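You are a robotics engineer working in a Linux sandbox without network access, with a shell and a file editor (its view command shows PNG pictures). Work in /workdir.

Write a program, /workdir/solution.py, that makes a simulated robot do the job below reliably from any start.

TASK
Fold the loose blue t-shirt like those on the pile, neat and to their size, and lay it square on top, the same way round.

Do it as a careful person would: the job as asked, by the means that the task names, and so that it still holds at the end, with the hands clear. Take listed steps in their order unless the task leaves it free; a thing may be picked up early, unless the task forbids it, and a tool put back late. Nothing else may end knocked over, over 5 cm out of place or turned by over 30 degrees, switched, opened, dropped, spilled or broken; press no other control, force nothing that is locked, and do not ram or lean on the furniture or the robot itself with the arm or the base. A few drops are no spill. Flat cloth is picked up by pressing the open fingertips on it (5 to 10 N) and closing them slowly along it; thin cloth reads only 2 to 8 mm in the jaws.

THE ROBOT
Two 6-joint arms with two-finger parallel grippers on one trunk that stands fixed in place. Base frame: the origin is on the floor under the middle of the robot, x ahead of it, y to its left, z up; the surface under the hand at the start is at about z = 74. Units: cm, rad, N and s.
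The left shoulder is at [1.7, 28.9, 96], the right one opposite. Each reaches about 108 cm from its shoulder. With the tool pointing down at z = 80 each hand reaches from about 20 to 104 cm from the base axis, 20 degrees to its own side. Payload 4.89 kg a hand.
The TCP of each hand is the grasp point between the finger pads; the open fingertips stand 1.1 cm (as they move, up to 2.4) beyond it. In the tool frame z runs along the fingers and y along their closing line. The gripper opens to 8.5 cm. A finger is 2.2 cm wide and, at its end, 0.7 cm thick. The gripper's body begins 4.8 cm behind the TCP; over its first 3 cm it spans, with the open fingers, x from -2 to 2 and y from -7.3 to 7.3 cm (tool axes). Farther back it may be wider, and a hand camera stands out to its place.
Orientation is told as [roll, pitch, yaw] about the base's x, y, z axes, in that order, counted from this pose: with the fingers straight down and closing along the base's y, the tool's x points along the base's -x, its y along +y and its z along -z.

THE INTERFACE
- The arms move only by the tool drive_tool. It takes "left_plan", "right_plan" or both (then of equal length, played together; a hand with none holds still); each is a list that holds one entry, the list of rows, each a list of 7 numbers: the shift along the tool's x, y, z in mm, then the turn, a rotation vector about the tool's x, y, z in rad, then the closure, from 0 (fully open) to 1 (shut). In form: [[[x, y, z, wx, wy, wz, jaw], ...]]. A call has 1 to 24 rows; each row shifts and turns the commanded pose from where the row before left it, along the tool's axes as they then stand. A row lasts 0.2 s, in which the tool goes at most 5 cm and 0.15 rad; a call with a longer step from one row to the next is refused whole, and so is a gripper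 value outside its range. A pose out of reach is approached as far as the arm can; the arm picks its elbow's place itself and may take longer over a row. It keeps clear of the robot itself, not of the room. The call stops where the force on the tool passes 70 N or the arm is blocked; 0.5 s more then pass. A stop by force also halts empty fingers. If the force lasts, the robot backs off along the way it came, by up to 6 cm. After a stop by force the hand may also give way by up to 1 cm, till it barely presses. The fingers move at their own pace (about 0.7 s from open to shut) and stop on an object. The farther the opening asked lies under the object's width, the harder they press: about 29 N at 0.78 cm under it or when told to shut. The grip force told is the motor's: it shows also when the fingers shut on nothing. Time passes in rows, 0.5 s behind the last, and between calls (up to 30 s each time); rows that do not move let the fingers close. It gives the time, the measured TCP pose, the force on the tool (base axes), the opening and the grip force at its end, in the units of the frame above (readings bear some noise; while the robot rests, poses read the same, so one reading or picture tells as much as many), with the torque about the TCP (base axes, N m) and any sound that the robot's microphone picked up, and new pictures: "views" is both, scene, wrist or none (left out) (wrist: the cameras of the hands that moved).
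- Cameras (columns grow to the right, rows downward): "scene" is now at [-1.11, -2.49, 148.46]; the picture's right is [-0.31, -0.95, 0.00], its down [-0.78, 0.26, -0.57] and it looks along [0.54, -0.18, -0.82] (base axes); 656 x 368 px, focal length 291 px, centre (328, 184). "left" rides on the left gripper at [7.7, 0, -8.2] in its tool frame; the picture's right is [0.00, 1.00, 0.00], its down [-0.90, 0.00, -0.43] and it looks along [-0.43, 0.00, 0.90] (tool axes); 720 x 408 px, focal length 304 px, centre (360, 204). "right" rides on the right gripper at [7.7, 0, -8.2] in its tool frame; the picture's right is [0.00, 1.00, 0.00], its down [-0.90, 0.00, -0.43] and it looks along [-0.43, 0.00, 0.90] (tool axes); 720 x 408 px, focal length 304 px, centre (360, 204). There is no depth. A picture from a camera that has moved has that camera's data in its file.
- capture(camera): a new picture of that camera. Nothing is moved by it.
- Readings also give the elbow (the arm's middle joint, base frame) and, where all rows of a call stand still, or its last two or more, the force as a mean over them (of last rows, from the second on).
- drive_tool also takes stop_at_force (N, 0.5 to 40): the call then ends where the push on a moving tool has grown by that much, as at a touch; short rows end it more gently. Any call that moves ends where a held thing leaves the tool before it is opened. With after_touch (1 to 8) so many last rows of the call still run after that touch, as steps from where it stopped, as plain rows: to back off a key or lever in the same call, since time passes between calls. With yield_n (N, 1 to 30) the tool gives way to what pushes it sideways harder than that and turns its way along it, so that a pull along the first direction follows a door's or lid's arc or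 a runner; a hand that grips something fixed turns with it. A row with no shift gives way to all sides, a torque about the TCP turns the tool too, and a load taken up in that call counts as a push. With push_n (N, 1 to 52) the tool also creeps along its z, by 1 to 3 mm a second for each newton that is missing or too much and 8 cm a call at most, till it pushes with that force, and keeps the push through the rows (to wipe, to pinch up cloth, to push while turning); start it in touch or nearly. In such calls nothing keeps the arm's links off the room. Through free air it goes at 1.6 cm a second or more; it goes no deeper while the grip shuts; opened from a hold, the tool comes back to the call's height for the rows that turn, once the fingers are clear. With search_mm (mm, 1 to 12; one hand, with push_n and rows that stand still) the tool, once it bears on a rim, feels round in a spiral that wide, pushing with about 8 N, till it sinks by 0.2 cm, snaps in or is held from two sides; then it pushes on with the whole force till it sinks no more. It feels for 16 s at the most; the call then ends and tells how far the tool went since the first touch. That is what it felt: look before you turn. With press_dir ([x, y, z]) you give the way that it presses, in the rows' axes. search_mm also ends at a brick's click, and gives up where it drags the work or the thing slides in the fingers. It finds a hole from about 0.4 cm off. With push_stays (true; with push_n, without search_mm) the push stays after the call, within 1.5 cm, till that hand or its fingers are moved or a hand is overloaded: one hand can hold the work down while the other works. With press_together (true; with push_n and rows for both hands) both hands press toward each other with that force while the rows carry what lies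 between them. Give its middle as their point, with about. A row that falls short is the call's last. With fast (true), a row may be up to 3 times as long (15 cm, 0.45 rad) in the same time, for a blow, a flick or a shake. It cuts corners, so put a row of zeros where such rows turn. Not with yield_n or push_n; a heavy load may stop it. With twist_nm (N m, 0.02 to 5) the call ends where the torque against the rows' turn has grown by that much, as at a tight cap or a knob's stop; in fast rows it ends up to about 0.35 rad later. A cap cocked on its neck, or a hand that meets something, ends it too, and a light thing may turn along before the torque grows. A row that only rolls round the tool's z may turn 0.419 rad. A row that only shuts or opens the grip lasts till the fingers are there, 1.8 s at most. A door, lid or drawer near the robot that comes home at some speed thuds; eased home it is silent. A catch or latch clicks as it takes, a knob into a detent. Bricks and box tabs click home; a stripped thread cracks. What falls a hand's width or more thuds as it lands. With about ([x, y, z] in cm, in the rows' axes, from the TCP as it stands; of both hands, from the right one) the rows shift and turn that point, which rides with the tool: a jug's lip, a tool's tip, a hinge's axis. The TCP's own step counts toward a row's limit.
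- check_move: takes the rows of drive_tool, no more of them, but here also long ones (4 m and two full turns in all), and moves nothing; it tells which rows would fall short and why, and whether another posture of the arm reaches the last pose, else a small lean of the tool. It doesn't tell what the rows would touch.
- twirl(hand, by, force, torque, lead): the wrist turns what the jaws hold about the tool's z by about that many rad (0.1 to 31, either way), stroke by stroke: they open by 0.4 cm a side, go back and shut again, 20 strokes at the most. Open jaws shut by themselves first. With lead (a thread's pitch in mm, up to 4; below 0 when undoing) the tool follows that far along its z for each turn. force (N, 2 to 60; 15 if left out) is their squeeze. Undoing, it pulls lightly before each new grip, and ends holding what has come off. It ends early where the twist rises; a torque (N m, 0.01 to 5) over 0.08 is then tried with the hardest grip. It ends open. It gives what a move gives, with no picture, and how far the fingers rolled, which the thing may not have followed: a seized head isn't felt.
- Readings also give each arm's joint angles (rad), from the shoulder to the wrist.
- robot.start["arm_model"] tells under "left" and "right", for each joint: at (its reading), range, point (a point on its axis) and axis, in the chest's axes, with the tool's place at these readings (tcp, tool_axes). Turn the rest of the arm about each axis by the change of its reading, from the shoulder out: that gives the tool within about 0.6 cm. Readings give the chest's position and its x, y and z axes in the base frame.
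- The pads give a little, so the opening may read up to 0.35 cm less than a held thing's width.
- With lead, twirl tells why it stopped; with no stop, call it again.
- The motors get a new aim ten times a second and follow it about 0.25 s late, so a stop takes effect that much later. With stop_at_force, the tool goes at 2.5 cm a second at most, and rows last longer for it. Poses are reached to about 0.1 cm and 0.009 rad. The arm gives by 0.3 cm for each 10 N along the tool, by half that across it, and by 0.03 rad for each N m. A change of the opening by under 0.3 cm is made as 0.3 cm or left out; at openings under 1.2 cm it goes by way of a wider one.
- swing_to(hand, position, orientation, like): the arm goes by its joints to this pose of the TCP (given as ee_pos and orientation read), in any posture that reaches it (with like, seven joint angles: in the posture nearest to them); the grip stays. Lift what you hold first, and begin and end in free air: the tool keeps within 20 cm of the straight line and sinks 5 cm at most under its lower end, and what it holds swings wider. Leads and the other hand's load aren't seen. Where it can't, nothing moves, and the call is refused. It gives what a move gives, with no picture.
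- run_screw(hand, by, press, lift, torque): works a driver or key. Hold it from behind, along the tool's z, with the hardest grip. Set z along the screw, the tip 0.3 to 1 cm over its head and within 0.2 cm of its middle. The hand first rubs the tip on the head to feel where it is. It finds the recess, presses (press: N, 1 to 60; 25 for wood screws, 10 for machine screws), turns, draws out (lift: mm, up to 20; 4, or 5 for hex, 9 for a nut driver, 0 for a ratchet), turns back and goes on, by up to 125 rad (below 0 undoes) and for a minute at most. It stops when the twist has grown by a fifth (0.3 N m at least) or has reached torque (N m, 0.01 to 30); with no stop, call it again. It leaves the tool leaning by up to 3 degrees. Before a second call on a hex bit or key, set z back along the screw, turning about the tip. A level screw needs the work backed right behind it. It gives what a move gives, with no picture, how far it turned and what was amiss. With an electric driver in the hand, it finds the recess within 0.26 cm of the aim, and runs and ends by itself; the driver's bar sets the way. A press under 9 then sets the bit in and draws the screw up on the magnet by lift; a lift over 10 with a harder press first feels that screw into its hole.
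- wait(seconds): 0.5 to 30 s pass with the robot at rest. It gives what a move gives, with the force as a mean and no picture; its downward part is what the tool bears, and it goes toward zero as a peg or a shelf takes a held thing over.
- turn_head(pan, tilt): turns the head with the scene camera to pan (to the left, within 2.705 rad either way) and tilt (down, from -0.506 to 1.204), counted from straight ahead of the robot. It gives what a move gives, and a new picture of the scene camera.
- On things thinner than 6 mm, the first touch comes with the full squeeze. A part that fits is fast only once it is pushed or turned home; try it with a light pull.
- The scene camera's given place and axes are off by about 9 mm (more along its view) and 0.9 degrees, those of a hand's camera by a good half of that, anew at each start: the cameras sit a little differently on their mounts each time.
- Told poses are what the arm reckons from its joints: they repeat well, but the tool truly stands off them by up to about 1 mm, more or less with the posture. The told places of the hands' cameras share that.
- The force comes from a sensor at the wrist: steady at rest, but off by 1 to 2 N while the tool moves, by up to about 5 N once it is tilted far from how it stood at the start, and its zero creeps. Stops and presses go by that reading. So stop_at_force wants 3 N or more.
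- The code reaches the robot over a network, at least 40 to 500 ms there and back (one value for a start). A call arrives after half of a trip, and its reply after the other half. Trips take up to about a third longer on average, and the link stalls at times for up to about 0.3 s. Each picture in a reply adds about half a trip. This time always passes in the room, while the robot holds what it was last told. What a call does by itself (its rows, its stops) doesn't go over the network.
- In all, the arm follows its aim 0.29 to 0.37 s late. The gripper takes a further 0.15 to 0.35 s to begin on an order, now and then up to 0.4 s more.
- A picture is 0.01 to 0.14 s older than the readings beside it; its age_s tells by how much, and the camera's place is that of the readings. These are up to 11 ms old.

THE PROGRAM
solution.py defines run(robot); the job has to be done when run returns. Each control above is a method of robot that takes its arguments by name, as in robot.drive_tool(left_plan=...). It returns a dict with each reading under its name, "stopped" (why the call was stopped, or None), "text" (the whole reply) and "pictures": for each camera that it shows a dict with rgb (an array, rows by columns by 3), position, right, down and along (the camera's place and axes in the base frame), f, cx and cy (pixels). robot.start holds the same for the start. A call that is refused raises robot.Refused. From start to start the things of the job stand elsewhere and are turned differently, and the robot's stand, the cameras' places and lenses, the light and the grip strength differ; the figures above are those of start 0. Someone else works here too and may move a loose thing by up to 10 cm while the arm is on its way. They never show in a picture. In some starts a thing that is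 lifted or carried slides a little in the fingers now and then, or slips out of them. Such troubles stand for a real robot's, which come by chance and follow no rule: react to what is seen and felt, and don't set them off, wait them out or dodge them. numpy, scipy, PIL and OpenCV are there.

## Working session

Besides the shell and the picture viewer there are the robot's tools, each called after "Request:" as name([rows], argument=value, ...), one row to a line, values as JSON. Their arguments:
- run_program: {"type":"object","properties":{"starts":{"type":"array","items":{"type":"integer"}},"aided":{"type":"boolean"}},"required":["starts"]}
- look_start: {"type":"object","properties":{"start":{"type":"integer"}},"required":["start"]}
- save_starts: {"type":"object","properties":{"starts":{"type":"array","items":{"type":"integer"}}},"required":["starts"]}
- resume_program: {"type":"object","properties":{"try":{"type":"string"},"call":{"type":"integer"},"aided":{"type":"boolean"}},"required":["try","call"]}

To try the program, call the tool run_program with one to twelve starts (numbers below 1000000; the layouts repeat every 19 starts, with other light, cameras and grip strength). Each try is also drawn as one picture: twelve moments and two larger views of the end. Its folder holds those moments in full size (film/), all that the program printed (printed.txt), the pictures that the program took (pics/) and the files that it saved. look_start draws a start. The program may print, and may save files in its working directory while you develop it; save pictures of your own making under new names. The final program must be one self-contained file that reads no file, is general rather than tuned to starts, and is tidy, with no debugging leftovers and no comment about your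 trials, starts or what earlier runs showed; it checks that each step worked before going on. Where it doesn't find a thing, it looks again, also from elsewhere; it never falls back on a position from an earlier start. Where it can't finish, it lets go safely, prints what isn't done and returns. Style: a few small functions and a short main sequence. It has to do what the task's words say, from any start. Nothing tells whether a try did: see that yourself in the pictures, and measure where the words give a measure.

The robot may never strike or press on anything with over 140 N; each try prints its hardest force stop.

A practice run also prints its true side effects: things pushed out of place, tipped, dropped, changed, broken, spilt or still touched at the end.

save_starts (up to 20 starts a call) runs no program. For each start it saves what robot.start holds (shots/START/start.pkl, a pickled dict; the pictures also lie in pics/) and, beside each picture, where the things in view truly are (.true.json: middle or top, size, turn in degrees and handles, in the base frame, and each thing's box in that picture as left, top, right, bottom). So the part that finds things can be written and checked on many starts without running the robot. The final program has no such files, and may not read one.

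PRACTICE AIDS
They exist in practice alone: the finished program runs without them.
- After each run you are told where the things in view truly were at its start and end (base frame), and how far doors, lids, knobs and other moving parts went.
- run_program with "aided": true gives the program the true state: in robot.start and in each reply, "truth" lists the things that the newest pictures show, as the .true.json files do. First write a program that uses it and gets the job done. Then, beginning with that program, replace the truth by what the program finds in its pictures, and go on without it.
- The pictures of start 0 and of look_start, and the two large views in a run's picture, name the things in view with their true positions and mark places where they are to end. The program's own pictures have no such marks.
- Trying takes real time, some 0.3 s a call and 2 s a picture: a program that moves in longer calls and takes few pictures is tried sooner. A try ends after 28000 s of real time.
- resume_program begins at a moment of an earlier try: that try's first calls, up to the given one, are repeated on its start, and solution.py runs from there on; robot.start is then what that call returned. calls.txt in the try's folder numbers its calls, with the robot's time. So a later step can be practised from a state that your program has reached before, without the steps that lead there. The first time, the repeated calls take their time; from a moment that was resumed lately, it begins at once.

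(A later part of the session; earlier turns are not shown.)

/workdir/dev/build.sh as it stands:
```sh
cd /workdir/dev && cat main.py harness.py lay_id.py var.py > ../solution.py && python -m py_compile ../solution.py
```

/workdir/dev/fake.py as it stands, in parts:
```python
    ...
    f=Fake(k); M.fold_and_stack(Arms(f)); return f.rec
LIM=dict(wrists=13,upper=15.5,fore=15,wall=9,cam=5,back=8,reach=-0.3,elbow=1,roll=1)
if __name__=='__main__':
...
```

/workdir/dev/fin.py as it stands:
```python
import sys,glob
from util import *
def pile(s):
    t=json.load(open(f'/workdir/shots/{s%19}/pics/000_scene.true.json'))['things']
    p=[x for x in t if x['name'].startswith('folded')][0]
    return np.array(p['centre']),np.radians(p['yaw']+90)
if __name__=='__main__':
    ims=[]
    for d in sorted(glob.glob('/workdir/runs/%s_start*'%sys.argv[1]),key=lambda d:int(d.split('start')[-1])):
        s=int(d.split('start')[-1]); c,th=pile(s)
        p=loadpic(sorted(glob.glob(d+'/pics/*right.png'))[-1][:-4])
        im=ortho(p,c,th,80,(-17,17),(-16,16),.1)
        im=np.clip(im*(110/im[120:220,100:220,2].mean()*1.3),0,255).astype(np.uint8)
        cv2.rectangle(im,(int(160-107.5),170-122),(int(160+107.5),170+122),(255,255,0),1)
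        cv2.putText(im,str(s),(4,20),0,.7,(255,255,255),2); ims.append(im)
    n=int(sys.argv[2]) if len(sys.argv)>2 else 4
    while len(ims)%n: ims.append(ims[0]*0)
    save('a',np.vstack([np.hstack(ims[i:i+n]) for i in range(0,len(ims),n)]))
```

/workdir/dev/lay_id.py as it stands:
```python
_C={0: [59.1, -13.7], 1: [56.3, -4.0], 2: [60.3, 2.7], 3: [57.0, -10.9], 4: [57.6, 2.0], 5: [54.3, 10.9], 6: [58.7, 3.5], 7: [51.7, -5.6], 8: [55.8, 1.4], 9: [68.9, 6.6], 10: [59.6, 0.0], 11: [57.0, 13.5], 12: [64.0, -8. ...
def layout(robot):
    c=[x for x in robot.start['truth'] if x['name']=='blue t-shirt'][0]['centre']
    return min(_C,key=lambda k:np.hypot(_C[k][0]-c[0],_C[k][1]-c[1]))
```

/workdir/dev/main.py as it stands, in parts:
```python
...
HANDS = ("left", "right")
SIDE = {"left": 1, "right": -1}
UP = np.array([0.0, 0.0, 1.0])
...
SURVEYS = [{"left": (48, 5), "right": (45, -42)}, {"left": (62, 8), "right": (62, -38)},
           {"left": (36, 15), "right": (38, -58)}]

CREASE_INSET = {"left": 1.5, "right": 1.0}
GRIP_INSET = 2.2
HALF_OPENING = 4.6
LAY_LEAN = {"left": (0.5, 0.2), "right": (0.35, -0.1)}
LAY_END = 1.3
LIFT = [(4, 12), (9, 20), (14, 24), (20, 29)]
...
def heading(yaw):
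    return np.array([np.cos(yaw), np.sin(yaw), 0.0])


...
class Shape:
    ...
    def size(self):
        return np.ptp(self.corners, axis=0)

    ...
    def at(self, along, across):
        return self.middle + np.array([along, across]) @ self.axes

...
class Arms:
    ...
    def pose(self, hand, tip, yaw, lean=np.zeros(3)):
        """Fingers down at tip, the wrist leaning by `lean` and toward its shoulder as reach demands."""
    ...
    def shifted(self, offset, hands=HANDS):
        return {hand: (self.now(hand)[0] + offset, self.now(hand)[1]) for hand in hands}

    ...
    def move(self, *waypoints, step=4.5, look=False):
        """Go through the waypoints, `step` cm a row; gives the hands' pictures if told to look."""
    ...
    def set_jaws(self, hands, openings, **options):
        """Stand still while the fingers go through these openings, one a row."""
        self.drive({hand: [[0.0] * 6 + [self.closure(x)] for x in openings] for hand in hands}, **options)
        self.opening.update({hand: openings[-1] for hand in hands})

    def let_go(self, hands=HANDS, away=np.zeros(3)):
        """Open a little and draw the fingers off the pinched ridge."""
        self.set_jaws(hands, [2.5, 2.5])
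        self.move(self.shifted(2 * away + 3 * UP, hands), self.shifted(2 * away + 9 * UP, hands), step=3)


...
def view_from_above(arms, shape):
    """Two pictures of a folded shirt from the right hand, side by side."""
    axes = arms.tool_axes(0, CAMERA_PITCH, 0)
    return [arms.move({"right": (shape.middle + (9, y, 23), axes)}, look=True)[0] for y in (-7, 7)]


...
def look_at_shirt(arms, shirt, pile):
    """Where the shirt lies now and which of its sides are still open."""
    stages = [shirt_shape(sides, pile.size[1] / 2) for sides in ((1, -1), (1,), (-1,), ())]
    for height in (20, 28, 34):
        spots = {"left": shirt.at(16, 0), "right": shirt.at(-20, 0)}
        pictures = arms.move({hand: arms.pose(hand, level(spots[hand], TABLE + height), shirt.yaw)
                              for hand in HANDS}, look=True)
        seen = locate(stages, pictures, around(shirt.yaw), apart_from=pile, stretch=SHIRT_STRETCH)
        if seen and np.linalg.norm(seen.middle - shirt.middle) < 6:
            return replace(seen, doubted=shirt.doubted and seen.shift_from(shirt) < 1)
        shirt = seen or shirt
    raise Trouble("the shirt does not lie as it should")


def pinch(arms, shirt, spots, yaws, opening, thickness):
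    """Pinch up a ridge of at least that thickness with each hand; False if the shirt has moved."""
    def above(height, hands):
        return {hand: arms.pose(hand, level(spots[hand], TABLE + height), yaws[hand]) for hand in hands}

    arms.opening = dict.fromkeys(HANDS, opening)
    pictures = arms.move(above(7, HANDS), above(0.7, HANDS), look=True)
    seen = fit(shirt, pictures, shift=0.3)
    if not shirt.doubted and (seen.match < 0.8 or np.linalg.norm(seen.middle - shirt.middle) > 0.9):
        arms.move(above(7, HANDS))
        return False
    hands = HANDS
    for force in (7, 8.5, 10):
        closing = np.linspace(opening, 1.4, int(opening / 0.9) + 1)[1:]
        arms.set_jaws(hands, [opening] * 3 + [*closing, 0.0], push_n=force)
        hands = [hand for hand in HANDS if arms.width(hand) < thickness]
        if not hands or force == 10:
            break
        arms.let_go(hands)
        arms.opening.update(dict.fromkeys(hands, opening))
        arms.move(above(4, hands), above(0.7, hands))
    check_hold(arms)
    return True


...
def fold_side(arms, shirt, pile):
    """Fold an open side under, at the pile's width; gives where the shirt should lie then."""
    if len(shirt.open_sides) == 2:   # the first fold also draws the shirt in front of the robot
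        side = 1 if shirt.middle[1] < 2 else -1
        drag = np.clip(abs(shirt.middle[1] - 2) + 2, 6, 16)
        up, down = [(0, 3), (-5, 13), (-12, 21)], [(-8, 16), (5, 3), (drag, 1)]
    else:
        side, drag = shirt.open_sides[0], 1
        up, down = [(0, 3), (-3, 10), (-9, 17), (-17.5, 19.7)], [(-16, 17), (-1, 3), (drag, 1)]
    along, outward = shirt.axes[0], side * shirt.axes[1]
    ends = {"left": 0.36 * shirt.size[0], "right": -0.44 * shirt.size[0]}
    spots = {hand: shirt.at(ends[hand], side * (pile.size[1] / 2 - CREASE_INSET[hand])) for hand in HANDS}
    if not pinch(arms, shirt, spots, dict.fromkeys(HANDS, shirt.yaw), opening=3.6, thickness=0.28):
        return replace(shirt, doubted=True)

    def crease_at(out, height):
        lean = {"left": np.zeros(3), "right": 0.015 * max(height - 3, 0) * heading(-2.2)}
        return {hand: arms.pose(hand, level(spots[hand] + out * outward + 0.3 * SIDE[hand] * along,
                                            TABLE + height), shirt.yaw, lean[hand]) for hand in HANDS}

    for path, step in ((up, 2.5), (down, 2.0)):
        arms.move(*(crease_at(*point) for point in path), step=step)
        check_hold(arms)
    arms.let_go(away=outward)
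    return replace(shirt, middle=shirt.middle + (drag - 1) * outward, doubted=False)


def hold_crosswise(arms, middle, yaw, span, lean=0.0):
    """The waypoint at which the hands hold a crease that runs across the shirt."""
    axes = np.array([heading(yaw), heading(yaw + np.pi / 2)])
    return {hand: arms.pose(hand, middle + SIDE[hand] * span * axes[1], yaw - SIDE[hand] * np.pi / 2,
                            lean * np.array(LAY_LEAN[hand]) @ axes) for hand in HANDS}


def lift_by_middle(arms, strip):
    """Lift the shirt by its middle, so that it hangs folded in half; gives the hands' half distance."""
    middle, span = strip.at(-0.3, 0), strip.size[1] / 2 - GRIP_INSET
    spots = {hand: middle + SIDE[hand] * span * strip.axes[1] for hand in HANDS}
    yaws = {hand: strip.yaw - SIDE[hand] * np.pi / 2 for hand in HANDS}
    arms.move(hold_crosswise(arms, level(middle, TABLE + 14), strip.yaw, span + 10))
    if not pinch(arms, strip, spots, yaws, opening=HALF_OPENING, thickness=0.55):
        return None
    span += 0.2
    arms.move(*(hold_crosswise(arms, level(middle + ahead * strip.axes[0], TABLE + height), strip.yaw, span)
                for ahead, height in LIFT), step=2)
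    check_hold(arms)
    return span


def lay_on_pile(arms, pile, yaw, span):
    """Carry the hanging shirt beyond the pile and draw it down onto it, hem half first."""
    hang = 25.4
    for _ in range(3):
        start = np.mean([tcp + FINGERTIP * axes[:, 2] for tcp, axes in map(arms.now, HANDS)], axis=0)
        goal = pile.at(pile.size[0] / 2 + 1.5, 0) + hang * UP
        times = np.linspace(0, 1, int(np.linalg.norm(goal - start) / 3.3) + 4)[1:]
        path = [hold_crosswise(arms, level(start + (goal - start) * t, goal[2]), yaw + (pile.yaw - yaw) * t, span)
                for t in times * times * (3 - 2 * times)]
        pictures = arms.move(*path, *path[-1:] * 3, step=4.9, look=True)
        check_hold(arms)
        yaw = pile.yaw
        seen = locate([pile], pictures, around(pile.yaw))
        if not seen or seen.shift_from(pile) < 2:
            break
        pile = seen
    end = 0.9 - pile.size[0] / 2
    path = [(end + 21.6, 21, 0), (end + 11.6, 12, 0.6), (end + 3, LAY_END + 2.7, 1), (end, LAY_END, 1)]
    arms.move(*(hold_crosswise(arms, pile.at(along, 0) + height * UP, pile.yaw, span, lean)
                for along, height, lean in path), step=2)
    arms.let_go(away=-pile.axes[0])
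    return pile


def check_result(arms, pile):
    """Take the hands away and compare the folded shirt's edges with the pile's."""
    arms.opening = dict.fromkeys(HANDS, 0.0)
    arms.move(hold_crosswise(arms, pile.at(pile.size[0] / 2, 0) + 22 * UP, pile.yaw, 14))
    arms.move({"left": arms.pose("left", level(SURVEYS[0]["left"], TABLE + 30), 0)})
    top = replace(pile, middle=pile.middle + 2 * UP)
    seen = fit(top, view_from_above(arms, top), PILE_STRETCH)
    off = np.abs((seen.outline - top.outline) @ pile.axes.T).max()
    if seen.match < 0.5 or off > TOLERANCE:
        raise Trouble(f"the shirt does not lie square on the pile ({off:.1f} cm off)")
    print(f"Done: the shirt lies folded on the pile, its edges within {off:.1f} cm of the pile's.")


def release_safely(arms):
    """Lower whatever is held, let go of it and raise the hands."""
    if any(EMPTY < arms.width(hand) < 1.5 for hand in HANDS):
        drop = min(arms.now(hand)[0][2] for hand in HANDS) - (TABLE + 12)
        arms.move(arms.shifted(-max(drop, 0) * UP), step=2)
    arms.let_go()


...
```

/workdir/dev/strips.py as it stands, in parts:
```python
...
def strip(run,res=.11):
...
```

```bash
cd /workdir/dev; python - <<'EOF'
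import re
s=open('main.py').read()
def rep(a,b):
    global s
    assert s.count(a)==1,(a,s.count(a))
    s=s.replace(a,b)
rep('''{"left": (36, 15), "right": (38, -58)}]''','''{"left": (36, 15), "right": (34, -45)}]''')
rep('''CREASE_INSET = {"left": 1.5, "right": 1.0}
GRIP_INSET = 2.2
HALF_OPENING = 4.6
LAY_LEAN = {"left": (0.5, 0.2), "right": (0.35, -0.1)}
''','''CREASE_INSET = {"left": 1.5, "right": 1.8}
GRIP_INSET = 1.9
HALF_OPENING = 5.0
CARRY_LEAN = {"left": 0.4, "right": 0.15}
LAY_LEAN = {"left": 0.5, "right": 0.35}
MIDLINE = -1
''')
rep('''    def let_go(self, hands=HANDS, away=np.zeros(3)):
        """Open a little and draw the fingers off the pinched ridge."""
        self.set_jaws(hands, [2.5, 2.5])
        self.move(self.shifted(2 * away + 3 * UP, hands), self.shifted(2 * away + 9 * UP, hands), step=3)
''','''    def let_go(self, *waypoints):
        """Open a little and draw the fingers off the pinched ridge, through these waypoints."""
        self.set_jaws(waypoints[0], [2.5, 2.5])
        self.move(*waypoints, step=3)
''')
rep("for y in (-7, 7)]","for y in (-2, 10)]")
rep('''        arms.let_go(hands)
''','''        arms.let_go(above(8, hands))
''')
rep('''        side = 1 if shirt.middle[1] < 2 else -1
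        drag = np.clip(abs(shirt.middle[1] - 2) + 2, 6, 16)
''','''        side = 1 if shirt.middle[1] < MIDLINE else -1
        drag = np.clip(abs(shirt.middle[1] - MIDLINE) + 2, 6, 16)
''')
rep('''    arms.let_go(away=outward)
''','''    arms.let_go(crease_at(drag + 2, 4), crease_at(drag + 2, 10))
''')
rep('''def hold_crosswise(arms, middle, yaw, span, lean=0.0):
    """The waypoint at which the hands hold a crease that runs across the shirt."""
    axes = np.array([heading(yaw), heading(yaw + np.pi / 2)])
    return {hand: arms.pose(hand, middle + SIDE[hand] * span * axes[1], yaw - SIDE[hand] * np.pi / 2,
                            lean * np.array(LAY_LEAN[hand]) @ axes) for hand in HANDS}
''','''def hold_crosswise(arms, middle, yaw, span, aside=0.0, ahead=0.0):
    """The waypoint at which the hands hold a crease that runs across the shirt."""
    along, across = heading(yaw), heading(yaw + np.pi / 2)
    return {hand: arms.pose(hand, middle + SIDE[hand] * span * across, yaw - SIDE[hand] * np.pi / 2,
                            aside * CARRY_LEAN[hand] * across + ahead * LAY_LEAN[hand] * along)
            for hand in HANDS}
''')
rep("strip.at(-0.3, 0), strip.size","strip.middle, strip.size")
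rep('''    hang = 25.4
    for _ in range(3):''','''    hang = 25.4
    for again in range(3):''')
rep('''yaw + (pile.yaw - yaw) * t, span)
''','''yaw + (pile.yaw - yaw) * t, span, 1 if again else t)
''')
rep('''    arms.move(*(hold_crosswise(arms, pile.at(along, 0) + height * UP, pile.yaw, span, lean)
                for along, height, lean in path), step=2)
    arms.let_go(away=-pile.axes[0])
''','''    path += [(end - 2, LAY_END + 3, 1), (end - 1, LAY_END + 9, 1)]
    path = [hold_crosswise(arms, pile.at(along, 0) + height * UP, pile.yaw, span, 1, lean)
            for along, height, lean in path]
    arms.move(*path[:-2], step=2)
    arms.let_go(*path[-2:])
''')
rep('''    arms.move(hold_crosswise(arms, pile.at(pile.size[0] / 2, 0) + 22 * UP, pile.yaw, 14))
''','')
rep('''    arms.let_go()
''','''    arms.let_go(arms.shifted(9 * UP))
''')
open('main.py','w').write(s)
EOF
sed -i 's/fore=15,/fore=16.5,/' fake.py; python fake.py
```

```text
0 
1 
2 
3 
4 
5 
6 
7 
8 wall 9.0 lay_on_pile@[ 60 -55 104]
9 
10 
11 
12 
13 
14 fore 15.4 look_at_shirt@[46 10 96] | fore 15.8 fold_side>pinch@[45  6 90] | fore 13.4 fold_side@[43 14 97] | fore 15.5 fold_side>let_go@[43 10 86]
15 
16 
17 
18 
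min {'wrists': 13.8, 'upper': 16.2, 'fore': 13.4, 'wall': 9.0, 'cam': 6.5, 'back': 10.5, 'reach': -0.0, 'elbow': 2.4, 'roll': 3.9}
```

```bash
cd /workdir/dev; sed -i 's/"right": shirt.at(-20, 0)}/"right": shirt.at(-20, -5)}/' main.py
for v in "0.015 -2.2" "0.022 -2.2" "0.022 -1.8" "0.028 -1.8" "0.028 -1.57"; do set -- $v; sed -i -E "s/\"right\": [0-9.]+ \* max\(height - 3, 0\) \* heading\(-[0-9.]+\)/\"right\": $1 * max(height - 3, 0) * heading($2)/" main.py; echo "== $v"; python fake.py | grep -v '^[0-9]* $'; done
```

```text
== 0.015 -2.2
8 wall 9.0 lay_on_pile@[ 60 -55 104]
14 fore 16.2 fold_side>pinch@[44  7 83] | fore 13.4 fold_side@[43 14 97] | fore 15.5 fold_side>let_go@[43 10 86]
min {'wrists': 13.8, 'upper': 16.2, 'fore': 13.4, 'wall': 9.0, 'cam': 6.5, 'back': 10.5, 'reach': -0.0, 'elbow': 2.4, 'roll': 3.9}
== 0.022 -2.2
8 wall 9.0 lay_on_pile@[ 60 -55 104]
14 fore 16.2 fold_side>pinch@[44  7 83] | fore 15.6 fold_side@[43 13 97] | fore 16.2 fold_side>let_go@[43 10 86]
min {'wrists': 13.8, 'upper': 16.2, 'fore': 15.6, 'wall': 9.0, 'cam': 6.5, 'back': 10.5, 'reach': -0.0, 'elbow': 2.4, 'roll': 3.9}
== 0.022 -1.8
8 wall 9.0 lay_on_pile@[ 60 -55 104]
14 fore 16.2 fold_side>pinch@[44  7 83]
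min {'wrists': 13.8, 'upper': 16.2, 'fore': 16.2, 'wall': 9.0, 'cam': 6.5, 'back': 10.5, 'reach': -0.0, 'elbow': 2.4, 'roll': 3.9}
== 0.028 -1.8
8 wall 9.0 lay_on_pile@[ 60 -55 104]
14 fore 16.2 fold_side>pinch@[44  7 83]
min {'wrists': 13.8, 'upper': 16.2, 'fore': 16.2, 'wall': 9.0, 'cam': 6.5, 'back': 10.5, 'reach': -0.0, 'elbow': 2.4, 'roll': 3.9}
== 0.028 -1.57
8 wall 9.0 lay_on_pile@[ 60 -55 104]
14 fore 16.2 fold_side>pinch@[44  7 83]
min {'wrists': 13.8, 'upper': 16.2, 'fore': 16.2, 'wall': 9.0, 'cam': 6.5, 'back': 10.5, 'reach': -0.0, 'elbow': 2.4, 'roll': 3.9}
```

```bash
cd /workdir/dev; sed -i -E "s/\"right\": [0-9.]+ \* max\(height - 3, 0\) \* heading\(-[0-9.]+\)/\"right\": 0.022 * max(height - 3, 0) * heading(-1.8)/" main.py; python fake.py | grep -v '^[0-9]* $'; sh build.sh; python -c "print([228+k for k in (0,2,5,8,9,11,12,13,14,15,17,18)])"
```

```text
8 wall 9.0 lay_on_pile@[ 60 -55 104]
14 fore 16.2 fold_side>pinch@[44  7 83]
min {'wrists': 13.8, 'upper': 16.2, 'fore': 16.2, 'wall': 9.0, 'cam': 6.5, 'back': 10.5, 'reach': -0.0, 'elbow': 2.4, 'roll': 3.9}
[228, 230, 233, 236, 237, 239, 240, 241, 242, 243, 245, 246]
```

Request:
run_program(starts=[228,230,233,236,237,239,240,241,242,243,245,246], aided=true)

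```text
start 228: the program ran to its end; ended at 106 s after 35 calls; force stops 0; side effects: none; picture: runs/011_start228/film.png
truly, at the start (base frame, cm): blue t-shirt middle [59.1, -13.7, 74.2], its own corners (two of the hem, then the upper outer ends) [[30.8, 0.8, 74.2], [35.9, -35.3, 74.3], [75.5, -39.1, 74.3], [67.8, 15.3, 74.3]], the middle of its top edge [81.3, -10.5, 74.2], 100% lying open; folded blue t-shirt middle [46.0, -52.5, 77.1], turned -66.0 degrees; folded blue t-shirt middle [46.8, -51.6, 75.0], turned -69.0 degrees; puncture caddy middle [49.0, 38.5, 75.5], turned -90.0 degrees
truly, at the end (base frame, cm): blue t-shirt middle [46.5, -53.4, 79.1], its own corners (two of the hem, then the upper outer ends) [[49.5, -41.3, 80.0], [57.9, -62.7, 74.2], [52.2, -51.1, 78.9], [53.2, -46.5, 78.6]], the middle of its top edge [58.3, -50.1, 78.2], 33% lying open; folded blue t-shirt middle [46.0, -52.5, 77.1], turned -66.0 degrees; folded blue t-shirt middle [46.8, -51.6, 75.0], turned -69.0 degrees
Not done: the shirt does not lie square on the pile (2.6 cm off).

start 230: the program ran to its end; ended at 114 s after 34 calls; force stops 0; side effects: none; picture: runs/011_start230/film.png
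truly, at the start (base frame, cm): blue t-shirt middle [60.3, 2.7, 74.2], its own corners (two of the hem, then the upper outer ends) [[30.6, 14.0, 74.2], [39.6, -21.3, 74.3], [79.3, -20.7, 74.3], [65.8, 32.5, 74.3]], the middle of its top edge [82.0, 8.3, 74.2], 100% lying open; folded blue t-shirt middle [42.1, -43.6, 77.1], turned -72.0 degrees; folded blue t-shirt middle [43.0, -42.3, 75.0], turned -75.0 degrees
truly, at the end (base frame, cm): blue t-shirt middle [41.7, -44.3, 79.4], its own corners (two of the hem, then the upper outer ends) [[49.0, -35.2, 79.0], [53.9, -48.3, 78.8], [47.5, -41.4, 78.7], [48.6, -43.0, 80.3]], the middle of its top edge [53.3, -43.6, 78.6], 29% lying open; folded blue t-shirt middle [42.1, -43.6, 77.1], turned -72.0 degrees; folded blue t-shirt middle [43.0, -42.3, 75.0], turned -75.0 degrees
Not done: the shirt does not lie square on the pile (2.6 cm off).

start 233: the program ran to its end; ended at 107 s after 32 calls; force stops 0; side effects: none; picture: runs/011_start233/film.png
truly, at the start (base frame, cm): blue t-shirt middle [54.3, 10.9, 74.2], its own corners (two of the hem, then the upper outer ends) [[28.6, 29.5, 74.2], [28.1, -7.0, 74.3], [66.6, -16.7, 74.3], [67.4, 38.1, 74.3]], the middle of its top edge [76.7, 10.6, 74.2], 100% lying open; folded blue t-shirt middle [50.5, -39.5, 77.1], turned -65.0 degrees; folded blue t-shirt middle [51.2, -38.7, 75.0], turned -67.0 degrees; puncture caddy middle [44.0, 58.5, 75.5], turned -90.0 degrees; caddy leaflet middle [78.9, 70.0, 87.3], turned -90.0 degrees
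truly, at the end (base frame, cm): blue t-shirt middle [49.1, -39.9, 79.6], its own corners (two of the hem, then the upper outer ends) [[56.8, -28.7, 79.1], [60.3, -40.6, 79.2], [53.3, -36.0, 78.6], [54.3, -43.5, 80.3]], the middle of its top edge [60.0, -35.8, 78.9], 27% lying open; folded blue t-shirt middle [50.5, -39.5, 77.1], turned -65.0 degrees; folded blue t-shirt middle [51.2, -38.7, 75.0], turned -67.0 degrees
Done: the shirt lies folded on the pile, its edges within 1.5 cm of the pile's.

start 236: the program ran to its end; ended at 115 s after 32 calls; force stops 0; side effects: none; picture: runs/011_start236/film.png
truly, at the start (base frame, cm): blue t-shirt middle [55.8, 1.4, 74.2], its own corners (two of the hem, then the upper outer ends) [[28.3, 17.2, 74.2], [31.6, -19.1, 74.3], [70.9, -24.8, 74.3], [65.9, 29.9, 74.3]], the middle of its top edge [78.1, 3.4, 74.2], 100% lying open; folded blue t-shirt middle [52.6, -43.3, 77.1], turned -116.0 degrees; folded blue t-shirt middle [53.6, -42.8, 75.0], turned -119.0 degrees; puncture caddy middle [44.0, 53.5, 75.5], turned -90.0 degrees; caddy leaflet middle [78.8, 65.0, 87.3], turned -90.0 degrees
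truly, at the end (base frame, cm): blue t-shirt middle [51.3, -42.2, 79.4], its own corners (two of the hem, then the upper outer ends) [[63.6, -43.7, 78.8], [57.5, -52.8, 79.4], [56.5, -43.0, 78.7], [53.7, -46.6, 79.5]], the middle of its top edge [61.6, -47.7, 78.5], 28% lying open; folded blue t-shirt middle [52.6, -43.3, 77.1], turned -116.0 degrees; folded blue t-shirt middle [53.6, -42.8, 75.0], turned -119.0 degrees
Done: the shirt lies folded on the pile, its edges within 1.9 cm of the pile's.

start 237: the program ran to its end; ended at 103 s after 32 calls; force stops 0; side effects: none; picture: runs/011_start237/film.png
truly, at the start (base frame, cm): blue t-shirt middle [68.9, 6.7, 74.2], its own corners (two of the hem, then the upper outer ends) [[42.0, 23.5, 74.2], [44.0, -12.9, 74.3], [83.1, -20.0, 74.3], [80.1, 34.8, 74.3]], the middle of its top edge [91.3, 7.9, 74.2], 100% lying open; folded blue t-shirt middle [52.8, -40.9, 77.1], turned -100.0 degrees; folded blue t-shirt middle [53.8, -41.3, 75.0], turned -102.0 degrees; puncture caddy middle [54.0, 53.5, 75.5], turned -90.0 degrees
truly, at the end (base frame, cm): blue t-shirt middle [51.6, -40.4, 79.5], its own corners (two of the hem, then the upper outer ends) [[64.3, -37.5, 79.2], [61.8, -49.2, 79.6], [57.7, -40.4, 78.7], [54.2, -45.7, 79.9]], the middle of its top edge [62.9, -41.3, 80.1], 27% lying open; folded blue t-shirt middle [52.8, -40.9, 77.1], turned -100.0 degrees; folded blue t-shirt middle [53.8, -41.3, 75.0], turned -102.0 degrees
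Done: the shirt lies folded on the pile, its edges within 0.9 cm of the pile's.

start 239: the program ran to its end; ended at 134 s after 36 calls; force stops 0; side effects: none; picture: runs/011_start239/film.png
truly, at the start (base frame, cm): blue t-shirt middle [57.0, 13.5, 74.2], its own corners (two of the hem, then the upper outer ends) [[28.3, 27.0, 74.2], [34.5, -9.0, 74.3], [74.2, -11.4, 74.3], [64.8, 42.7, 74.3]], the middle of its top edge [79.1, 17.3, 74.2], 100% lying open; folded blue t-shirt middle [59.4, -35.8, 77.1], turned -110.0 degrees; folded blue t-shirt middle [60.4, -35.6, 75.0], turned -113.0 degrees; puncture caddy middle [49.0, 58.5, 75.5], turned -90.0 degrees
truly, at the end (base frame, cm): blue t-shirt middle [58.4, -34.5, 79.5], its own corners (two of the hem, then the upper outer ends) [[72.0, -31.6, 79.8], [67.3, -46.8, 78.9], [65.1, -35.6, 79.8], [60.2, -39.9, 79.7]], the middle of its top edge [69.2, -37.3, 79.5], 28% lying open; folded blue t-shirt middle [59.4, -35.8, 77.1], turned -110.0 degrees; folded blue t-shirt middle [60.4, -35.6, 75.0], turned -113.0 degrees
Done: the shirt lies folded on the pile, its edges within 1.8 cm of the pile's.

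start 240: the program ran to its end; ended at 104 s after 32 calls; force stops 0; side effects: none; picture: runs/011_start240/film.png
truly, at the start (base frame, cm): blue t-shirt middle [64.0, -8.1, 74.2], its own corners (two of the hem, then the upper outer ends) [[37.8, 9.8, 74.2], [38.3, -26.7, 74.3], [77.1, -35.3, 74.3], [76.3, 19.6, 74.3]], the middle of its top edge [86.4, -7.7, 74.2], 100% lying open; folded blue t-shirt middle [48.4, -60.1, 77.1], turned -76.0 degrees; folded blue t-shirt middle [49.4, -58.9, 75.0], turned -78.0 degrees; puncture caddy middle [49.0, 38.5, 75.5], turned -90.0 degrees
truly, at the end (base frame, cm): blue t-shirt middle [46.4, -60.6, 79.5], its own corners (two of the hem, then the upper outer ends) [[55.5, -54.5, 79.4], [59.2, -66.5, 80.3], [51.4, -56.6, 80.4], [52.0, -62.8, 78.6]], the middle of its top edge [57.5, -57.1, 78.6], 27% lying open; folded blue t-shirt middle [48.3, -60.2, 77.1], turned -76.0 degrees; folded blue t-shirt middle [49.4, -58.9, 75.0], turned -78.0 degrees
Done: the shirt lies folded on the pile, its edges within 1.7 cm of the pile's.

start 241: the program ran to its end; ended at 110 s after 33 calls; force stops 0; side effects: none; picture: runs/011_start241/film.png
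truly, at the start (base frame, cm): blue t-shirt middle [60.3, -1.2, 74.2], its own corners (two of the hem, then the upper outer ends) [[29.7, 7.2, 74.2], [42.1, -27.1, 74.3], [81.6, -22.7, 74.3], [63.0, 28.9, 74.3]], the middle of its top edge [81.4, 6.4, 74.2], 100% lying open; folded blue t-shirt middle [49.0, -50.9, 77.1], turned -107.0 degrees; folded blue t-shirt middle [50.0, -50.9, 75.0], turned -110.0 degrees; puncture caddy middle [44.0, 48.5, 75.5], turned -90.0 degrees
truly, at the end (base frame, cm): blue t-shirt middle [47.7, -50.4, 79.6], its own corners (two of the hem, then the upper outer ends) [[58.4, -50.7, 79.4], [53.8, -58.2, 79.4], [54.2, -48.4, 79.6], [51.6, -54.7, 78.6]], the middle of its top edge [58.3, -53.8, 78.3], 27% lying open; folded blue t-shirt middle [49.0, -50.9, 77.1], turned -107.0 degrees; folded blue t-shirt middle [50.0, -50.9, 75.0], turned -110.0 degrees
Done: the shirt lies folded on the pile, its edges within 1.5 cm of the pile's.

start 242: the program ran to its end; ended at 111 s after 32 calls; force stops 0; side effects: none; picture: runs/011_start242/film.png
truly, at the start (base frame, cm): blue t-shirt middle [66.7, 9.5, 74.2], its own corners (two of the hem, then the upper outer ends) [[41.4, 28.6, 74.2], [40.1, -7.8, 74.3], [78.4, -18.4, 74.3], [80.3, 36.4, 74.3]], the middle of its top edge [89.1, 8.7, 74.2], 100% lying open; folded blue t-shirt middle [58.3, -40.6, 77.1], turned -85.0 degrees; folded blue t-shirt middle [59.5, -39.8, 75.0], turned -87.0 degrees; puncture caddy middle [54.0, 58.5, 75.5], turned -90.0 degrees
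truly, at the end (base frame, cm): blue t-shirt middle [56.6, -40.7, 79.6], its own corners (two of the hem, then the upper outer ends) [[66.0, -33.6, 78.8], [67.5, -46.6, 78.4], [61.4, -39.2, 78.7], [61.1, -45.0, 80.4]], the middle of its top edge [68.0, -39.2, 78.4], 27% lying open; folded blue t-shirt middle [58.3, -40.6, 77.1], turned -85.0 degrees; folded blue t-shirt middle [59.5, -39.8, 75.0], turned -87.0 degrees
Done: the shirt lies folded on the pile, its edges within 1.3 cm of the pile's.

start 243: the program ran to its end; ended at 108 s after 32 calls; force stops 1, the hardest at 70 N; side effects: none; picture: runs/011_start243/film.png
truly, at the start (base frame, cm): blue t-shirt middle [60.3, 0.5, 74.2], its own corners (two of the hem, then the upper outer ends) [[29.2, 6.8, 74.2], [43.8, -26.6, 74.3], [82.9, -19.6, 74.3], [61.0, 30.7, 74.3]], the middle of its top edge [80.9, 9.4, 74.2], 100% lying open; folded blue t-shirt middle [38.8, -48.5, 77.1], turned -88.0 degrees; folded blue t-shirt middle [39.6, -48.0, 75.0], turned -91.0 degrees; puncture caddy middle [44.0, 48.5, 75.5], turned -90.0 degrees
truly, at the end (base frame, cm): blue t-shirt middle [37.6, -48.3, 79.4], its own corners (two of the hem, then the upper outer ends) [[49.9, -40.3, 78.5], [50.3, -55.5, 78.6], [44.3, -45.6, 78.6], [41.1, -53.8, 79.5]], the middle of its top edge [48.9, -47.6, 79.1], 28% lying open; folded blue t-shirt middle [38.7, -48.5, 77.1], turned -88.0 degrees; folded blue t-shirt middle [39.6, -48.0, 75.0], turned -91.0 degrees
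Done: the shirt lies folded on the pile, its edges within 1.9 cm of the pile's.

start 245: the program ran to its end; ended at 102 s after 32 calls; force stops 0; side effects: none; picture: runs/011_start245/film.png
truly, at the start (base frame, cm): blue t-shirt middle [50.6, -1.8, 74.2], its own corners (two of the hem, then the upper outer ends) [[23.1, 14.0, 74.2], [26.4, -22.3, 74.3], [65.7, -28.0, 74.3], [60.7, 26.7, 74.3]], the middle of its top edge [72.9, 0.2, 74.2], 100% lying open; folded blue t-shirt middle [45.3, -53.2, 77.1], turned -78.0 degrees; folded blue t-shirt middle [46.3, -51.9, 75.0], turned -80.0 degrees; puncture caddy middle [44.0, 48.5, 75.5], turned -90.0 degrees
truly, at the end (base frame, cm): blue t-shirt middle [43.9, -53.1, 79.5], its own corners (two of the hem, then the upper outer ends) [[52.5, -45.0, 79.8], [53.4, -56.6, 79.1], [48.3, -47.5, 79.6], [50.4, -54.4, 78.6]], the middle of its top edge [54.5, -50.7, 78.3], 26% lying open; folded blue t-shirt middle [45.2, -53.1, 77.1], turned -78.0 degrees; folded blue t-shirt middle [46.3, -51.9, 75.0], turned -80.0 degrees
Done: the shirt lies folded on the pile, its edges within 1.4 cm of the pile's.

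start 246: the program ran to its end; ended at 105 s after 32 calls; force stops 0; side effects: none; picture: runs/011_start246/film.png
truly, at the start (base frame, cm): blue t-shirt middle [56.8, 2.5, 74.2], its own corners (two of the hem, then the upper outer ends) [[31.3, 21.3, 74.2], [30.4, -15.2, 74.3], [68.9, -25.2, 74.3], [70.1, 29.6, 74.3]], the middle of its top edge [79.2, 2.0, 74.2], 100% lying open; folded blue t-shirt middle [47.3, -50.4, 77.1], turned -96.0 degrees; folded blue t-shirt middle [48.2, -50.7, 75.0], turned -99.0 degrees; puncture caddy middle [44.0, 48.5, 75.5], turned -90.0 degrees
truly, at the end (base frame, cm): blue t-shirt middle [47.0, -50.8, 79.3], its own corners (two of the hem, then the upper outer ends) [[60.7, -46.2, 78.6], [57.7, -60.5, 78.8], [54.0, -51.2, 78.9], [51.8, -54.6, 79.1]], the middle of its top edge [58.0, -51.7, 78.8], 29% lying open; folded blue t-shirt middle [47.3, -50.4, 77.1], turned -96.0 degrees; folded blue t-shirt middle [48.2, -50.7, 75.0], turned -99.0 degrees
Done: the shirt lies folded on the pile, its edges within 1.8 cm of the pile's.
```

```bash
cd /workdir/dev; python stats.py 011; grep -n -B3 -A6 -i "stop" ../runs/011_start243/log.txt | cut -c1-260 | tail -40
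```

```text
228/0   hem (7.8,8.8) (6.7,-14.2) neck (12.2,-2.8) top 81.7 w .41/.48 .36/.41 .69/.80 | u -13.1 12.3 v -13.2 13.5 wfold 21.4 wcollar 26.6
230/2   hem (9.2,5.9) (9.8,-8.1) neck (10.7,-3.5) top 81.6 w .40/.48 .52/.40 .80/.72 | u -12.5 12.2 v -12.8 10.9 wfold 19.4 wcollar 23.8
233/5   hem (10.3,7.1) (8.4,-5.1) neck (10.2,-0.7) top 81.8 w .57/.43 .51/.43 .73/.73 | u -13.0 11.8 v -10.4 11.6 wfold 19.3 wcollar 22.0
236/8   hem (10.1,4.5) (8.6,-6.4) neck (10.0,-0.0) top 81.6 w .44/.47 .65/.47 .68/.72 | u -13.4 11.4 v -11.3 12.2 wfold 20.0 wcollar 23.4
237/9   hem (10.7,5.3) (10.3,-6.6) neck (10.0,1.4) top 82.2 w .43/.43 .47/.47 .66/.74 | u -12.3 11.8 v -12.1 11.4 wfold 20.1 wcollar 23.6
239/11  hem (10.4,8.3) (11.2,-7.6) neck (9.7,1.9) top 82.1 w .53/.48 .48/.48 .53/.73 .84/.73 | u -12.8 11.7 v -11.2 12.6 wfold 19.7 wcollar 23.8
240/12  hem (8.2,3.7) (8.9,-8.8) neck (9.6,0.7) top 81.8 w .53/.47 .31/.43 .78/.78 | u -14.2 10.8 v -12.1 11.7 wfold 19.6 wcollar 23.7
241/13  hem (8.9,2.9) (6.7,-5.6) neck (9.7,-0.1) top 81.8 w .43/.43 .43/.43 .76/.72 | u -13.5 11.5 v -11.7 11.6 wfold 19.9 wcollar 23.3
242/14  hem (8.3,6.3) (8.6,-6.8) neck (9.8,0.5) top 81.7 w .40/.44 .44/.35 .79/.77 | u -13.1 11.2 v -11.2 11.1 wfold 19.4 wcollar 22.3
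243/15  hem (11.5,7.8) (11.3,-7.4) neck (10.2,0.5) top 81.8 w .39/.47 .47/.57 .83/.75 | u -12.5 11.7 v -12.0 12.0 wfold 19.2 wcollar 24.0
245/17  hem (8.7,6.5) (7.2,-5.0) neck (9.5,0.5) top 82.1 w .49/.49 .42/.46 .76/.68 | u -13.1 11.3 v -10.7 11.8 wfold 19.0 wcollar 22.4
246/18  hem (12.9,5.6) (11.4,-9.0) neck (10.8,-0.2) top 81.4 w .36/.47 .52/.39 .68/.73 | u -12.0 13.1 v -13.0 11.4 wfold 19.4 wcollar 24.4
71-    TRUE shirt mid [61.02 -4.27] yaw 23.0 top 76.4
72-    TRUE pile [38.8, -48.5, 77.1] 2.0
73-    search mid[61.  -5.  74.9] yaw23.4 size[50.   20.54] open() match0.00
74-    fit mid[60.8  -4.43 74.9 ] yaw22.9 size[48.97 17.91] open() match1.00
75-    look_at_shirt mid[60.8  -4.43 74.9 ] yaw22.9 size[48.97 17.91] open() match1.00
76-22 t=67.3/525  l p[54.2 11.4 90.2] o[ 0.    0.   -1.17] F[0. 0. 0.] w2.52 | r p[ 67.4 -20.1  90.5] o[0.01 0.   1.97] F[ 0.  0. -1.] w2.52
77:    > stops so far: 1, the hardest at 70 N
78-23 t=69.1/531  l p[58.   2.1 77.2] o[ 0.    0.   -1.17] F[0. 0. 0.] w5.04 | r p[ 63.6 -10.9  77.1] o[-0.01  0.    1.97] F[ 0.  0. -0.] w4.99
79:    > stops so far: 1, the hardest at 70 N
80-    TRUE shirt mid [61.02 -4.27] yaw 23.0 top 76.4
81-    TRUE pile [38.8, -48.5, 77.1] 2.0
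82-    fit mid[60.75 -4.31 74.9 ] yaw22.9 size[48.97 17.91] open() match0.99
83-24 t=79.0/659 push l p[58.1  2.  76.8] o[ 0.   -0.01 -1.18] F[ 0. -2.  7.] w0.83 | r p[ 63.6 -10.9  76.8] o[-0.01 -0.    1.97] F[1. 1. 7.] w0.75
84:    > stops so far: 1, the hardest at 70 N
85-25 t=83.9/720  l p[ 76.4  10.  105. ] o[-0.01  0.01 -1.17] F[ 0. -1. -1.] w0.83 | r p[ 82.   -3.3 105. ] o[-0.05 -0.    1.97] F[-0. -0. -0.] w0.73
86:    > stops so far: 1, the hardest at 70 N
87-26 t=89.4/784  l p[ 51.9 -40.4 105.2] o[ 0.02 -0.44 -1.58] F[ 0. -2.  1.] w0.81 | r p[ 51.7 -55.4 105.3] o[0.   0.16 1.56] F[ 0.  1. -0.] w0.68
88:    > stops so far: 1, the hardest at 70 N
89-    TRUE shirt mid [ 52.41 -48.46] yaw 22.9 top 105.3
90-    TRUE pile [38.8, -48.5, 77.1] 2.0
91-    search mid[ 40.   -49.    77.59] yaw4.2 size[22.69 20.54] open() match0.95
92-    fit mid[ 39.13 -48.51  77.59] yaw-1.5 size[22.69 20.54] open() match0.84
93-27 t=94.3/862  l p[ 30.2 -40.2  81.5] o[-0.51 -0.39 -1.48] F[ 6. -2. 14.] w0.81 | r p[ 29.7 -55.2  81.5] o[0.34 0.14 1.59] F[ 7.  2. 13.] w0.73
94:    > stops so far: 1, the hardest at 70 N
95-28 t=97.6/909  l p[ 30.2 -40.2  81.8] o[-0.51 -0.39 -1.48] F[-1. -0.  3.] w2.47 | r p[ 29.8 -55.2  81.8] o[0.34 0.14 1.59] F[-0.  1.  1.] w2.47
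96:    > stops so far: 1, the hardest at 70 N
97-29 t=99.4/925  l p[ 28.4 -40.3  88.7] o[-0.53 -0.37 -1.47] F[-0. -1.  2.] w2.47 | r p[ 28.  -55.3  89.4] o[0.36 0.15 1.59] F[ 0.  0. -2.] w2.52
98:    > stops so far: 1, the hardest at 70 N
99-    lay_on_pile mid[ 38.99 -48.49  77.59] yaw-0.3 size[22.69 20.54] open() match0.95
100-30 t=102.9/928  l p[ 48.1   5.  106.3] o[-0.01  0.    0.  ] F[0. 0. 0.] w0.00 | r p[ 28.  -55.4  89.4] o[0.36 0.15 1.59] F[ 0.  0. -1.] w2.52
101:    > stops so far: 1, the hardest at 70 N
102-31 t=106.1/932  l p[ 48.1   5.  106.3] o[-0.  0.  0.] F[0. 0. 0.] w0.00 | r p[ 48.1 -50.5 102.5] o[-0.    0.44 -0.  ] F[ 0.  0. -1.] w0.00
103:    > stops so far: 1, the hardest at 70 N
104-    TRUE shirt mid [ 49.48 -47.75] yaw 166.0 top 81.8
105-    TRUE pile [38.7, -48.5, 77.1] 2.0
106-32 t=107.7/933  l p[ 48.1   5.  106.3] o[-0.  0.  0.] F[-0.  0.  0.] w0.00 | r p[ 48.  -38.5 102.7] o[0.   0.44 0.  ] F[ 0.  0. -1.] w0.00
107:    > stops so far: 1, the hardest at 70 N
108-    TRUE shirt mid [ 49.48 -47.75] yaw 166.0 top 81.8
109-    TRUE pile [38.7, -48.5, 77.1] 2.0
110-    fit mid[ 38.24 -48.41  79.59] yaw3.7 size[23.6  21.49] open() match0.86
```

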